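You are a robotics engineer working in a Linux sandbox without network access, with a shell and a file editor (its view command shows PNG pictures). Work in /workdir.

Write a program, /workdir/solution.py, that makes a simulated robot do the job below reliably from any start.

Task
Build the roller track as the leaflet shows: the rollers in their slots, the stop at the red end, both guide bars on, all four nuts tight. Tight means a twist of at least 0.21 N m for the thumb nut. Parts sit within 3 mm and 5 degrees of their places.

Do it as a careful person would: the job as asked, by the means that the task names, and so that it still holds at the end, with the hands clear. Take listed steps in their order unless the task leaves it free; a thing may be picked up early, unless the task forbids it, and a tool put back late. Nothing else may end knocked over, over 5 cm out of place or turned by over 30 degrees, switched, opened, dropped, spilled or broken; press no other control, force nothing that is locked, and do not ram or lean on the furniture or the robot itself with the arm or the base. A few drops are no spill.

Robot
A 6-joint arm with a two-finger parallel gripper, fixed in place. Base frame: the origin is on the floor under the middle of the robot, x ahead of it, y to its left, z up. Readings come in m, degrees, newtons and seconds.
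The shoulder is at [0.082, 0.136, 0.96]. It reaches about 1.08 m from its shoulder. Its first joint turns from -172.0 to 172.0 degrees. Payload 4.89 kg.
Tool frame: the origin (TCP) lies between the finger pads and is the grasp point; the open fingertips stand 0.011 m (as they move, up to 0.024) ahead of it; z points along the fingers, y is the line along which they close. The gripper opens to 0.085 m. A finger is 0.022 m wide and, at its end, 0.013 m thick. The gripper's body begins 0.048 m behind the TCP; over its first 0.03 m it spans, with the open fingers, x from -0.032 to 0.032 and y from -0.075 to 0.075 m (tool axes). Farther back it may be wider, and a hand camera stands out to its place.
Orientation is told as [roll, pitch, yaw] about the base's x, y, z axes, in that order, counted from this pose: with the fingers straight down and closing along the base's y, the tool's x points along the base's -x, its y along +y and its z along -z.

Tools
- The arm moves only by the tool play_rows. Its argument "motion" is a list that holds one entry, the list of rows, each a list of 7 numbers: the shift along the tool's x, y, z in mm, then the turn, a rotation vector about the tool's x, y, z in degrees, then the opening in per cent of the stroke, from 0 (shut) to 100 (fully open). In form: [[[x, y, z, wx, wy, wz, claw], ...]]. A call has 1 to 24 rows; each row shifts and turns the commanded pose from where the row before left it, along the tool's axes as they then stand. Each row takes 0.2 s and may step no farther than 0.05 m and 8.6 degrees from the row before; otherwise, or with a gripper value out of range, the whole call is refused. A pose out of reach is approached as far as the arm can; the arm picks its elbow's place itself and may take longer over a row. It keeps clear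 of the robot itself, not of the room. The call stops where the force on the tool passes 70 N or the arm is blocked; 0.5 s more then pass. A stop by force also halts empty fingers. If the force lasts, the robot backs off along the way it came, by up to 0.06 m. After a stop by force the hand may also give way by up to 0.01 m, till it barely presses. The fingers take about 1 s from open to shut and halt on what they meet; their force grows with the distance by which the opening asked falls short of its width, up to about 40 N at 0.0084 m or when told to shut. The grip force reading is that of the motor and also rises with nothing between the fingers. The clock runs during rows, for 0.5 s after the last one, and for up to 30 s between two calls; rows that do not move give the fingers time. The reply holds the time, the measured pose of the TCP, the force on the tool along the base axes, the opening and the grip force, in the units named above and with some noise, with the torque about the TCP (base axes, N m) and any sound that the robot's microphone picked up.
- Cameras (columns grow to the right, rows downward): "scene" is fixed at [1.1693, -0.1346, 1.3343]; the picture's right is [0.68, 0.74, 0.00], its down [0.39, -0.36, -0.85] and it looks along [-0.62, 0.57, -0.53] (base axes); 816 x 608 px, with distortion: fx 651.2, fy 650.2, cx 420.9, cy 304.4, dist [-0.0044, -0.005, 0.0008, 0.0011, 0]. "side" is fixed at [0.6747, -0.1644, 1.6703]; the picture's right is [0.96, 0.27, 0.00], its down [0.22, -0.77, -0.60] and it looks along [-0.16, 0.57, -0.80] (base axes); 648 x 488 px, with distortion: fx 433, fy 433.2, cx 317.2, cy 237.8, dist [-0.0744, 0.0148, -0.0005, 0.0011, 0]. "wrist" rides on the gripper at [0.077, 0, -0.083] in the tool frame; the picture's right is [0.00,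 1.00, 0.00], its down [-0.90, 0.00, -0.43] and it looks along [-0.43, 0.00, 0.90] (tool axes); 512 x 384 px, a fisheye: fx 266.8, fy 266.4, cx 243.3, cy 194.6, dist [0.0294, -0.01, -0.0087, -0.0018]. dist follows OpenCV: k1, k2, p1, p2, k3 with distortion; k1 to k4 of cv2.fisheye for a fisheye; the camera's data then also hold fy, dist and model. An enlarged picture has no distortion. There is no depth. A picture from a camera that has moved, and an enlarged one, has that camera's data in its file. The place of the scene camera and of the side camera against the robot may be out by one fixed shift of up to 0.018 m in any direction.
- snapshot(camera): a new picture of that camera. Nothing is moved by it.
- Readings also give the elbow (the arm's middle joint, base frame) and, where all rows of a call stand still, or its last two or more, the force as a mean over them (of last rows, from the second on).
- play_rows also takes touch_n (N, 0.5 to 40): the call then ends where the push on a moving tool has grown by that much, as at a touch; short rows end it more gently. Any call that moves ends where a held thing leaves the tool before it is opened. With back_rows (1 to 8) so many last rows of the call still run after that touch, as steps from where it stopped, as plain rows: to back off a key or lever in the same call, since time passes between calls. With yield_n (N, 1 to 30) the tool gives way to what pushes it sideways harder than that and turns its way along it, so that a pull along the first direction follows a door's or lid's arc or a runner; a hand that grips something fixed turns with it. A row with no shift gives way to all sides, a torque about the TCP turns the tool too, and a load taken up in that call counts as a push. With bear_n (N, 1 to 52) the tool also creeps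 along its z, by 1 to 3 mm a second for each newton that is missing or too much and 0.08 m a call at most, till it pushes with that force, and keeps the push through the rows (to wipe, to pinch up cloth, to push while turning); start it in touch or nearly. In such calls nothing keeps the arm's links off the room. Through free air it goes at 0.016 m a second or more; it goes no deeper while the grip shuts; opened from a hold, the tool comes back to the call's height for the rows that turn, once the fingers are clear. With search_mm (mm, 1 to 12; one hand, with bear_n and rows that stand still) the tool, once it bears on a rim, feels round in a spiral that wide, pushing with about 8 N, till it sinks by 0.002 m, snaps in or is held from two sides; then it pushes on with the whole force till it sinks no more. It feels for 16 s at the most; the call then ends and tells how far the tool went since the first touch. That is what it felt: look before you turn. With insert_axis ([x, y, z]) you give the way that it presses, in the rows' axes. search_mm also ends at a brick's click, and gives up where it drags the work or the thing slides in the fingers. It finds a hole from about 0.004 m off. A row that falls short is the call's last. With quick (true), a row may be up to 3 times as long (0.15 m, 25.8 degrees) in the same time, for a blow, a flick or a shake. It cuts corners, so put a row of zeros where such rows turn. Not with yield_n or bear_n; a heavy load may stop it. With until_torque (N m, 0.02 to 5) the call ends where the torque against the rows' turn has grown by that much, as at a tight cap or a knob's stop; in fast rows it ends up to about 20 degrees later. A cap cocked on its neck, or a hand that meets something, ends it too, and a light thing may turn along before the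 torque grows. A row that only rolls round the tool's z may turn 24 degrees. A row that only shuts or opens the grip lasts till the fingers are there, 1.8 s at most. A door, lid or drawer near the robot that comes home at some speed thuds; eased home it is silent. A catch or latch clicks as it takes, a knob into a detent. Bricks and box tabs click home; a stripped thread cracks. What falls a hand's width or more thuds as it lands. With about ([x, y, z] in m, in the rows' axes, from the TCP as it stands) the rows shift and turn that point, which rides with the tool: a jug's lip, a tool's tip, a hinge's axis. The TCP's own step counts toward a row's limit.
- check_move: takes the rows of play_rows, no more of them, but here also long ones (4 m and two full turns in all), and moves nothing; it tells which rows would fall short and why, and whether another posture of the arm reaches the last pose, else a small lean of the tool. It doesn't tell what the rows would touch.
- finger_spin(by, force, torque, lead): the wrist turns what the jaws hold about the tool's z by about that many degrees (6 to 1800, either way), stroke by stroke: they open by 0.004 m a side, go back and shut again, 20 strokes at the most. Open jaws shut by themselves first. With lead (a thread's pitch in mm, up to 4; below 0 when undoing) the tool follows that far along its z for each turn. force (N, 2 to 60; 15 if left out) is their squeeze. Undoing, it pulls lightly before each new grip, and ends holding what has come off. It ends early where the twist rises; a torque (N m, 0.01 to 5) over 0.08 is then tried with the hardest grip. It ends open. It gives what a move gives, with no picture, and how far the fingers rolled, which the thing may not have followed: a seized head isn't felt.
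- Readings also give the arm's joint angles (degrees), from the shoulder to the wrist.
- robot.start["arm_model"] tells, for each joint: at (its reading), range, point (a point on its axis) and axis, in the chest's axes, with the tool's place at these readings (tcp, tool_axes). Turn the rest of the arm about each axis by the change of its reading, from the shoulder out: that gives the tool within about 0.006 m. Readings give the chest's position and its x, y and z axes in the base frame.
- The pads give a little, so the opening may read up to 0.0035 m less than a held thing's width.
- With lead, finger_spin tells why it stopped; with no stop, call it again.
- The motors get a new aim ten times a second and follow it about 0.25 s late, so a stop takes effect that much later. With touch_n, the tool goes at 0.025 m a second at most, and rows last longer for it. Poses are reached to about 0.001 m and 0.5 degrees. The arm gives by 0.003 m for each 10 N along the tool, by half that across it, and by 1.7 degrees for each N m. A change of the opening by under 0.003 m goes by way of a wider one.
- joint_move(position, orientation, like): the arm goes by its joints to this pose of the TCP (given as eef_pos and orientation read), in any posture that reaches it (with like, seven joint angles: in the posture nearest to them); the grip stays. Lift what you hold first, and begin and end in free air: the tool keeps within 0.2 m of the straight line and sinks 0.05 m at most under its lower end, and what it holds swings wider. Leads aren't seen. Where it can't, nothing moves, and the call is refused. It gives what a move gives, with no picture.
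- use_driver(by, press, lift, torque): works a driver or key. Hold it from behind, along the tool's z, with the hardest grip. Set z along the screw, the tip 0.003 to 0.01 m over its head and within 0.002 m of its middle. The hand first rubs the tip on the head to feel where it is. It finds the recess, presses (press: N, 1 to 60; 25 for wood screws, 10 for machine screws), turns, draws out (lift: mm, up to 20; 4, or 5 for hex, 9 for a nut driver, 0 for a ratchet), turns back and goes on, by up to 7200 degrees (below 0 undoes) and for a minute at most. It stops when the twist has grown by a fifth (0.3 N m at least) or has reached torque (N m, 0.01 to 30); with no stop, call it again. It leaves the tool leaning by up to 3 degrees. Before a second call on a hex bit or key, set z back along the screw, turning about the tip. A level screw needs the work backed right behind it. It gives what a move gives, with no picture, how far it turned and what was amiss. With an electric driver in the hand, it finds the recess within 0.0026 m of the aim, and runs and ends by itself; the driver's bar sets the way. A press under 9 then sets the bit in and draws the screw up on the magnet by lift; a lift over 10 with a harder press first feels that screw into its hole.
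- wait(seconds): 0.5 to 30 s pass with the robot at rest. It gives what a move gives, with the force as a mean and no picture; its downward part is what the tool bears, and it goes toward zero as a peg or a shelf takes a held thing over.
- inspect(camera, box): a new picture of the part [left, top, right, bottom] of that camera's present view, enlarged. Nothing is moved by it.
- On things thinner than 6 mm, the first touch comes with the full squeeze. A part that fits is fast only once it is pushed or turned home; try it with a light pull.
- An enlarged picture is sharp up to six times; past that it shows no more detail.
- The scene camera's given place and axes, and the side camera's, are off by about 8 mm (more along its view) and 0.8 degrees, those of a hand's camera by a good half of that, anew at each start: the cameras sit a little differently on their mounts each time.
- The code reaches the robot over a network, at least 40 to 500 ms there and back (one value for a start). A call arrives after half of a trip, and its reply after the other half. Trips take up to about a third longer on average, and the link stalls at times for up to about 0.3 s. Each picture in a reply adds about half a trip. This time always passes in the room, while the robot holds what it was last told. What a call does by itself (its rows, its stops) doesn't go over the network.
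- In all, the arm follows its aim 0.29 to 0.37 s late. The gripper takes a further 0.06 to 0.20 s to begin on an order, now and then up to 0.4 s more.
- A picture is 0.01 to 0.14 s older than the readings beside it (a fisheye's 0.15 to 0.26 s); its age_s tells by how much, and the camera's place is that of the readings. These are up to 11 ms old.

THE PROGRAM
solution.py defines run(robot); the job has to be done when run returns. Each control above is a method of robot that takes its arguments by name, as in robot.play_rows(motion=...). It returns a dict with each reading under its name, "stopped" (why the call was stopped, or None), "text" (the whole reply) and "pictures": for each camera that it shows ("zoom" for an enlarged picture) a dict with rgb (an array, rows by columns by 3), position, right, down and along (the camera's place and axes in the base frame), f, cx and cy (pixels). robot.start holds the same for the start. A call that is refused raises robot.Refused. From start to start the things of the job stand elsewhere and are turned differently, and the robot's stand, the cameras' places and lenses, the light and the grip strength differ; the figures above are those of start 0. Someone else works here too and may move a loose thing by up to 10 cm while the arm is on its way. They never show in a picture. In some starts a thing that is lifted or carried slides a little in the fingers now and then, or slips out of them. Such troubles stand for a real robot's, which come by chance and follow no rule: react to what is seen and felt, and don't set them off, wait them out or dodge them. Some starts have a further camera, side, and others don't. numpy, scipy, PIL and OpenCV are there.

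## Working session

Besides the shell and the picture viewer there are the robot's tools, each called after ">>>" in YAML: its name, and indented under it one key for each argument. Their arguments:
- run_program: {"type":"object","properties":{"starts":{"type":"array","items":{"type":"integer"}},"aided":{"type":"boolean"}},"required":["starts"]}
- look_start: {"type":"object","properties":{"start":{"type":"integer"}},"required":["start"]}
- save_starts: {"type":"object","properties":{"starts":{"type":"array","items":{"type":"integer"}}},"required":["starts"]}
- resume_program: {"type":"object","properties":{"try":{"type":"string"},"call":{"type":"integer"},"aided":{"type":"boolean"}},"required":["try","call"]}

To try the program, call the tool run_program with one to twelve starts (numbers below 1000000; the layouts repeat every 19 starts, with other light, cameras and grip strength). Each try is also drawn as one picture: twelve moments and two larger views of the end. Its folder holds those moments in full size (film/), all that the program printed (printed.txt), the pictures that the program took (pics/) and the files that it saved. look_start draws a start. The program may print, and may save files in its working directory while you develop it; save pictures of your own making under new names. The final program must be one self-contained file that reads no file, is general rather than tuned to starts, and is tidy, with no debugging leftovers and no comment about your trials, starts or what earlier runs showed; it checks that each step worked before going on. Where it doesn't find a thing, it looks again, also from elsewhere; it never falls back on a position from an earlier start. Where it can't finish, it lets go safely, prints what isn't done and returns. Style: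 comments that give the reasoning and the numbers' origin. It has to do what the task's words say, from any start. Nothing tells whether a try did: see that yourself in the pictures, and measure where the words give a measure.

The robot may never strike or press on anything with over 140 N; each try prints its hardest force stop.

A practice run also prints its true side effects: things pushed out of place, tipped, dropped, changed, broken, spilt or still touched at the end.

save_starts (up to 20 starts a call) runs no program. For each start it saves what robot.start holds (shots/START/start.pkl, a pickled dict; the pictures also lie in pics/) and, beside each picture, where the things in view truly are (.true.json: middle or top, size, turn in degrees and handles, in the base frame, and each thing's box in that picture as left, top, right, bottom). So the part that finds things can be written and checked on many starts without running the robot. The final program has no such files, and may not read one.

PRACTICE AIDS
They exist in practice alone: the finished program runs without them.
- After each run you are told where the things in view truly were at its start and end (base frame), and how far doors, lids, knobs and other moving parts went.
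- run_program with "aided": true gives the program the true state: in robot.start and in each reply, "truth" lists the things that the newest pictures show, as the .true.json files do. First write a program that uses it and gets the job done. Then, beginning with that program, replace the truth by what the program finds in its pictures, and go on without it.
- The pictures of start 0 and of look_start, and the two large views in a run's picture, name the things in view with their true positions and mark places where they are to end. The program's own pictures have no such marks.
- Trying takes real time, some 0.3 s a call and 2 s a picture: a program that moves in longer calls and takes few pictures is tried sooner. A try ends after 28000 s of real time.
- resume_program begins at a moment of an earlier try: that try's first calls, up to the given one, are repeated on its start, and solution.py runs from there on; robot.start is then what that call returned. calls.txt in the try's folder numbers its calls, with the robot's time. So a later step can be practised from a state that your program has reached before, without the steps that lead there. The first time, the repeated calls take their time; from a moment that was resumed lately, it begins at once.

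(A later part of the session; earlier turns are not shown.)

>>> run_program:
  starts: [100,105,106,110]
  aided: true

```text
start 100: the program crashed; ended at 18 s after 10 calls; force stops 0; side effects: none; picture: runs/040_start100/film.png
truly, at the start (base frame, m): track roller middle [0.039, 0.694, 0.752], turned 126.0 degrees; track roller middle [0.09, 0.596, 0.766], turned -45.0 degrees; track roller middle [0.129, 0.557, 0.766], turned -45.0 degrees; track roller middle [0.169, 0.517, 0.766], turned -45.0 degrees; track roller middle [0.573, 0.134, 0.766], turned -53.0 degrees; track roller middle [0.607, 0.089, 0.766], turned -53.0 degrees; track roller middle [0.641, 0.045, 0.766], turned -53.0 degrees; track roller middle [0.674, 0.0, 0.766], turned -53.0 degrees; end stop middle [0.273, 0.806, 0.761], turned 167.0 degrees; guide bar middle [0.449, 0.553, 0.748], turned -44.0 degrees; guide bar middle [0.421, 0.462, 0.748], turned -45.0 degrees; thumb nut middle [0.708, 0.3, 0.749], turned -27.0 degrees; thumb nut middle [0.728, 0.183, 0.749], turned -90.0 degrees; thumb nut middle [0.632, 0.37, 0.749], turned -68.0 degrees; thumb nut middle [0.777, 0.248, 0.749], turned -88.0 degrees; roller holder middle [0.624, 0.067, 0.755], turned -53.0 degrees
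truly, at the end (base frame, m): track roller middle [0.039, 0.694, 0.752], turned 126.0 degrees; track roller middle [0.09, 0.596, 0.766], turned -45.0 degrees; track roller middle [0.129, 0.557, 0.766], turned -45.0 degrees; track roller middle [0.169, 0.517, 0.766], turned -45.0 degrees; track roller middle [0.573, 0.134, 0.766], turned -53.0 degrees; track roller middle [0.607, 0.089, 0.766], turned -53.0 degrees; track roller middle [0.641, 0.045, 0.766], turned -53.0 degrees; track roller middle [0.674, 0.0, 0.766], turned -53.0 degrees; end stop middle [0.273, 0.806, 0.761], turned 167.0 degrees; guide bar middle [0.449, 0.553, 0.748], turned -44.0 degrees; guide bar middle [0.421, 0.462, 0.748], turned -45.0 degrees; thumb nut middle [0.708, 0.3, 0.749], turned -27.0 degrees; thumb nut middle [0.728, 0.183, 0.749], turned -90.0 degrees; thumb nut middle [0.632, 0.37, 0.749], turned -68.0 degrees; thumb nut middle [0.777, 0.248, 0.749], turned -88.0 degrees; roller holder middle [0.624, 0.067, 0.755], turned -53.0 degrees
Traceback (most recent call last):
  File "solution.py", line 1847, in run
    arm.move(ready.raised(0.09), ready, stride=25 * MM)
    ~~~~~~~~^^^^^^^^^^^^^^^^^^^^^^^^^^^^^^^^^^^^^^^^^^^
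  File "solution.py", line 375, in move
    raise Mishap(stopped or "a move fell short")
<run_path>.Mishap: a move fell short

During handling of the above exception, another exception occurred:

Traceback (most recent call last):
  File "solution.py", line 1854, in run
    arm.move(arm.pose.raised(0.08), high, stride=25 * MM)
    ~~~~~~~~^^^^^^^^^^^^^^^^^^^^^^^^^^^^^^^^^^^^^^^^^^^^^
  File "solution.py", line 375, in move
    raise Mishap(stopped or "a move fell short")
<run_path>.Mishap: a move fell short

start 105: the program ran to its end; ended at 24 s after 10 calls; force stops 0; side effects: none; picture: runs/040_start105/film.png
truly, at the start (base frame, m): track roller middle [0.115, 0.644, 0.766], turned -50.0 degrees; track roller middle [0.151, 0.601, 0.766], turned -50.0 degrees; track roller middle [0.187, 0.557, 0.766], turned -50.0 degrees; track roller middle [0.222, 0.514, 0.766], turned -50.0 degrees; track roller middle [0.604, 0.123, 0.766], turned -40.0 degrees; track roller middle [0.647, 0.086, 0.766], turned -40.0 degrees; track roller middle [0.69, 0.05, 0.766], turned -40.0 degrees; track roller middle [0.734, -0.049, 0.752], turned -31.0 degrees; end stop middle [0.275, 0.785, 0.761], turned 131.0 degrees; guide bar middle [0.61, 0.444, 0.748], turned -42.0 degrees; guide bar middle [0.487, 0.471, 0.748], turned -47.0 degrees; thumb nut middle [0.711, 0.249, 0.749], turned -108.0 degrees; thumb nut middle [0.788, 0.181, 0.749], turned 109.0 degrees; thumb nut middle [0.786, 0.401, 0.749], turned 9.0 degrees; thumb nut middle [0.857, 0.137, 0.749], turned 176.0 degrees; roller holder middle [0.668, 0.068, 0.755], turned -40.0 degrees
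truly, at the end (base frame, m): track roller middle [0.115, 0.644, 0.766], turned -50.0 degrees; track roller middle [0.151, 0.601, 0.766], turned -50.0 degrees; track roller middle [0.187, 0.557, 0.766], turned -50.0 degrees; track roller middle [0.222, 0.514, 0.766], turned -50.0 degrees; track roller middle [0.604, 0.123, 0.766], turned -40.0 degrees; track roller middle [0.647, 0.086, 0.766], turned -40.0 degrees; track roller middle [0.69, 0.05, 0.766], turned -40.0 degrees; track roller middle [0.734, -0.049, 0.752], turned -31.0 degrees; end stop middle [0.275, 0.785, 0.761], turned 131.0 degrees; guide bar middle [0.61, 0.444, 0.748], turned -42.0 degrees; guide bar middle [0.487, 0.471, 0.748], turned -47.0 degrees; thumb nut middle [0.711, 0.249, 0.749], turned -108.0 degrees; thumb nut middle [0.788, 0.181, 0.749], turned 109.0 degrees; thumb nut middle [0.786, 0.401, 0.749], turned 9.0 degrees; thumb nut middle [0.857, 0.137, 0.749], turned 176.0 degrees; roller holder middle [0.668, 0.068, 0.755], turned -40.0 degrees

start 106: the program crashed; ended at 12 s after 6 calls; force stops 0; side effects: none; picture: runs/040_start106/film.png
truly, at the start (base frame, m): track roller middle [0.031, 0.817, 0.752], turned -68.0 degrees; track roller middle [0.028, 0.661, 0.766], turned -48.0 degrees; track roller middle [0.066, 0.62, 0.766], turned -48.0 degrees; track roller middle [0.104, 0.579, 0.766], turned -48.0 degrees; track roller middle [0.457, 0.183, 0.766], turned -44.0 degrees; track roller middle [0.498, 0.144, 0.766], turned -44.0 degrees; track roller middle [0.538, 0.105, 0.766], turned -44.0 degrees; track roller middle [0.675, 0.132, 0.752], turned 161.0 degrees; end stop middle [0.258, 0.832, 0.761], turned -80.0 degrees; guide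 bar middle [0.416, 0.586, 0.748], turned -45.0 degrees; guide bar middle [0.35, 0.576, 0.748], turned -46.0 degrees; thumb nut middle [0.551, 0.334, 0.749], turned -152.0 degrees; thumb nut middle [0.509, 0.31, 0.749], turned -44.0 degrees; thumb nut middle [0.65, 0.26, 0.749], turned 85.0 degrees; thumb nut middle [0.736, 0.313, 0.749], turned 140.0 degrees; roller holder middle [0.047, 0.641, 0.755], turned -48.0 degrees
truly, at the end (base frame, m): track roller middle [0.031, 0.817, 0.752], turned -68.0 degrees; track roller middle [0.028, 0.661, 0.766], turned -48.0 degrees; track roller middle [0.066, 0.62, 0.766], turned -48.0 degrees; track roller middle [0.104, 0.579, 0.766], turned -48.0 degrees; track roller middle [0.457, 0.183, 0.766], turned -44.0 degrees; track roller middle [0.498, 0.144, 0.766], turned -44.0 degrees; track roller middle [0.538, 0.105, 0.766], turned -44.0 degrees; track roller middle [0.675, 0.132, 0.752], turned 161.0 degrees; end stop middle [0.258, 0.832, 0.761], turned -80.0 degrees; guide bar middle [0.416, 0.586, 0.748], turned -45.0 degrees; guide bar middle [0.35, 0.576, 0.748], turned -46.0 degrees; thumb nut middle [0.551, 0.334, 0.749], turned -152.0 degrees; thumb nut middle [0.509, 0.31, 0.749], turned -44.0 degrees; thumb nut middle [0.65, 0.26, 0.749], turned 85.0 degrees; thumb nut middle [0.736, 0.313, 0.749], turned 140.0 degrees; roller holder middle [0.518, 0.125, 0.755], turned -44.0 degrees
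Traceback (most recent call last):
  File "solution.py", line 1847, in run
    arm.move(ready.raised(0.09), ready, stride=25 * MM)
    ~~~~~~~~^^^^^^^^^^^^^^^^^^^^^^^^^^^^^^^^^^^^^^^^^^^
  File "solution.py", line 375, in move
    raise Mishap(stopped or "a move fell short")
<run_path>.Mishap: a move fell short

During handling of the above exception, another exception occurred:

Traceback (most recent call last):
  File "solution.py", line 1854, in run
    arm.move(arm.pose.raised(0.08), high, stride=25 * MM)
    ~~~~~~~~^^^^^^^^^^^^^^^^^^^^^^^^^^^^^^^^^^^^^^^^^^^^^
  File "solution.py", line 375, in move
    raise Mishap(stopped or "a move fell short")
<run_path>.Mishap: a move fell short

start 110: the program crashed; ended at 14 s after 6 calls; force stops 0; side effects: none; picture: runs/040_start110/film.png
truly, at the start (base frame, m): track roller middle [0.0, 0.641, 0.766], turned -34.0 degrees; track roller middle [0.046, 0.609, 0.766], turned -34.0 degrees; track roller middle [0.092, 0.578, 0.766], turned -34.0 degrees; track roller middle [0.138, 0.546, 0.766], turned -34.0 degrees; track roller middle [0.477, 0.209, 0.766], turned -48.0 degrees; track roller middle [0.515, 0.168, 0.766], turned -48.0 degrees; track roller middle [0.553, 0.127, 0.766], turned -48.0 degrees; track roller middle [0.591, 0.085, 0.766], turned -48.0 degrees; end stop middle [0.22, 0.825, 0.761], turned 75.0 degrees; guide bar middle [0.471, 0.577, 0.748], turned 132.0 degrees; guide bar middle [0.391, 0.53, 0.748], turned 123.0 degrees; thumb nut middle [0.589, 0.346, 0.749], turned -111.0 degrees; thumb nut middle [0.668, 0.384, 0.749], turned -146.0 degrees; thumb nut middle [0.737, 0.409, 0.749], turned 59.0 degrees; thumb nut middle [0.69, 0.179, 0.749], turned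 132.0 degrees; roller holder middle [0.069, 0.594, 0.755], turned -34.0 degrees
truly, at the end (base frame, m): track roller middle [0.0, 0.641, 0.766], turned -34.0 degrees; track roller middle [0.046, 0.609, 0.766], turned -34.0 degrees; track roller middle [0.092, 0.578, 0.766], turned -34.0 degrees; track roller middle [0.138, 0.546, 0.766], turned -34.0 degrees; track roller middle [0.477, 0.209, 0.766], turned -48.0 degrees; track roller middle [0.515, 0.168, 0.766], turned -48.0 degrees; track roller middle [0.553, 0.127, 0.766], turned -48.0 degrees; track roller middle [0.591, 0.085, 0.766], turned -48.0 degrees; end stop middle [0.22, 0.825, 0.761], turned 75.0 degrees; guide bar middle [0.471, 0.577, 0.748], turned 132.0 degrees; guide bar middle [0.391, 0.53, 0.748], turned 123.0 degrees; thumb nut middle [0.589, 0.346, 0.749], turned -111.0 degrees; thumb nut middle [0.668, 0.384, 0.749], turned -146.0 degrees; thumb nut middle [0.737, 0.409, 0.749], turned 59.0 degrees; thumb nut middle [0.69, 0.179, 0.749], turned 132.0 degrees; roller holder middle [0.534, 0.147, 0.755], turned -48.0 degrees
Traceback (most recent call last):
  File "solution.py", line 1847, in run
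    arm.move(ready.raised(0.09), ready, stride=25 * MM)
    ~~~~~~~~^^^^^^^^^^^^^^^^^^^^^^^^^^^^^^^^^^^^^^^^^^^
  File "solution.py", line 375, in move
    raise Mishap(stopped or "a move fell short")
<run_path>.Mishap: a move fell short

During handling of the above exception, another exception occurred:

Traceback (most recent call last):
  File "solution.py", line 1854, in run
    arm.move(arm.pose.raised(0.08), high, stride=25 * MM)
    ~~~~~~~~^^^^^^^^^^^^^^^^^^^^^^^^^^^^^^^^^^^^^^^^^^^^^
  File "solution.py", line 375, in move
    raise Mishap(stopped or "a move fell short")
<run_path>.Mishap: a move fell short
```

```bash
cd /workdir && for d in runs/040_*; do echo $d; sed -e 's/  */ /g' $d/log.txt | cut -c1-150 | grep -v "empty"; done
```

```text
runs/040_start100
60 MISHAP a move fell short [30.6 104.0 35.9] [40.0 0.1 0.2] [24.9, -13.3, 0.0, 157.6, 176.7, 103.8, 111.0]
15 MISHAP a move fell short [13.8 106.8 51.1] [39.4 0.1 0.2] [30.8, -12.0, 0.0, 157.3, 177.0, 107.2, 116.0]
runs/040_start105
60 MISHAP a move fell short [22.4 99.6 21.9] [30.4 0.2 0.1] [20.3, 2.9, 0.0, 157.8, 203.5, 103.9, 104.8]
15 MISHAP a move fell short [8.8 102.3 33.4] [30.1 -0.1 0.3] [26.8, 3.2, 0.0, 157.5, 202.3, 108.6, 110.1]
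runs/040_start106
60 MISHAP a move fell short [19.6 97.9 17.7] [27.1 0.1 0.2] [58.9, 0.4, 0.0, 157.6, 187.9, 129.4, 138.0]
runs/040_start110
60 MISHAP a move fell short [26.5 102.4 31.3] [36.7 -0.3 0.1] [39.4, -9.8, 0.0, 157.3, 178.9, 113.3, 123.1]
```

```bash
cd /workdir && ls && wc -l src/*.py
```

```text
__pycache__
build.sh
dev
pics
runs
shots
solution.py
src
start0
view
  155 src/00_head.py
  120 src/10_camera.py
  157 src/20_arm.py
  355 src/25_parts.py
  158 src/30_frame.py
  112 src/40_room.py
  239 src/50_bench.py
  274 src/55_pick.py
  219 src/60_job.py
 1789 total
```

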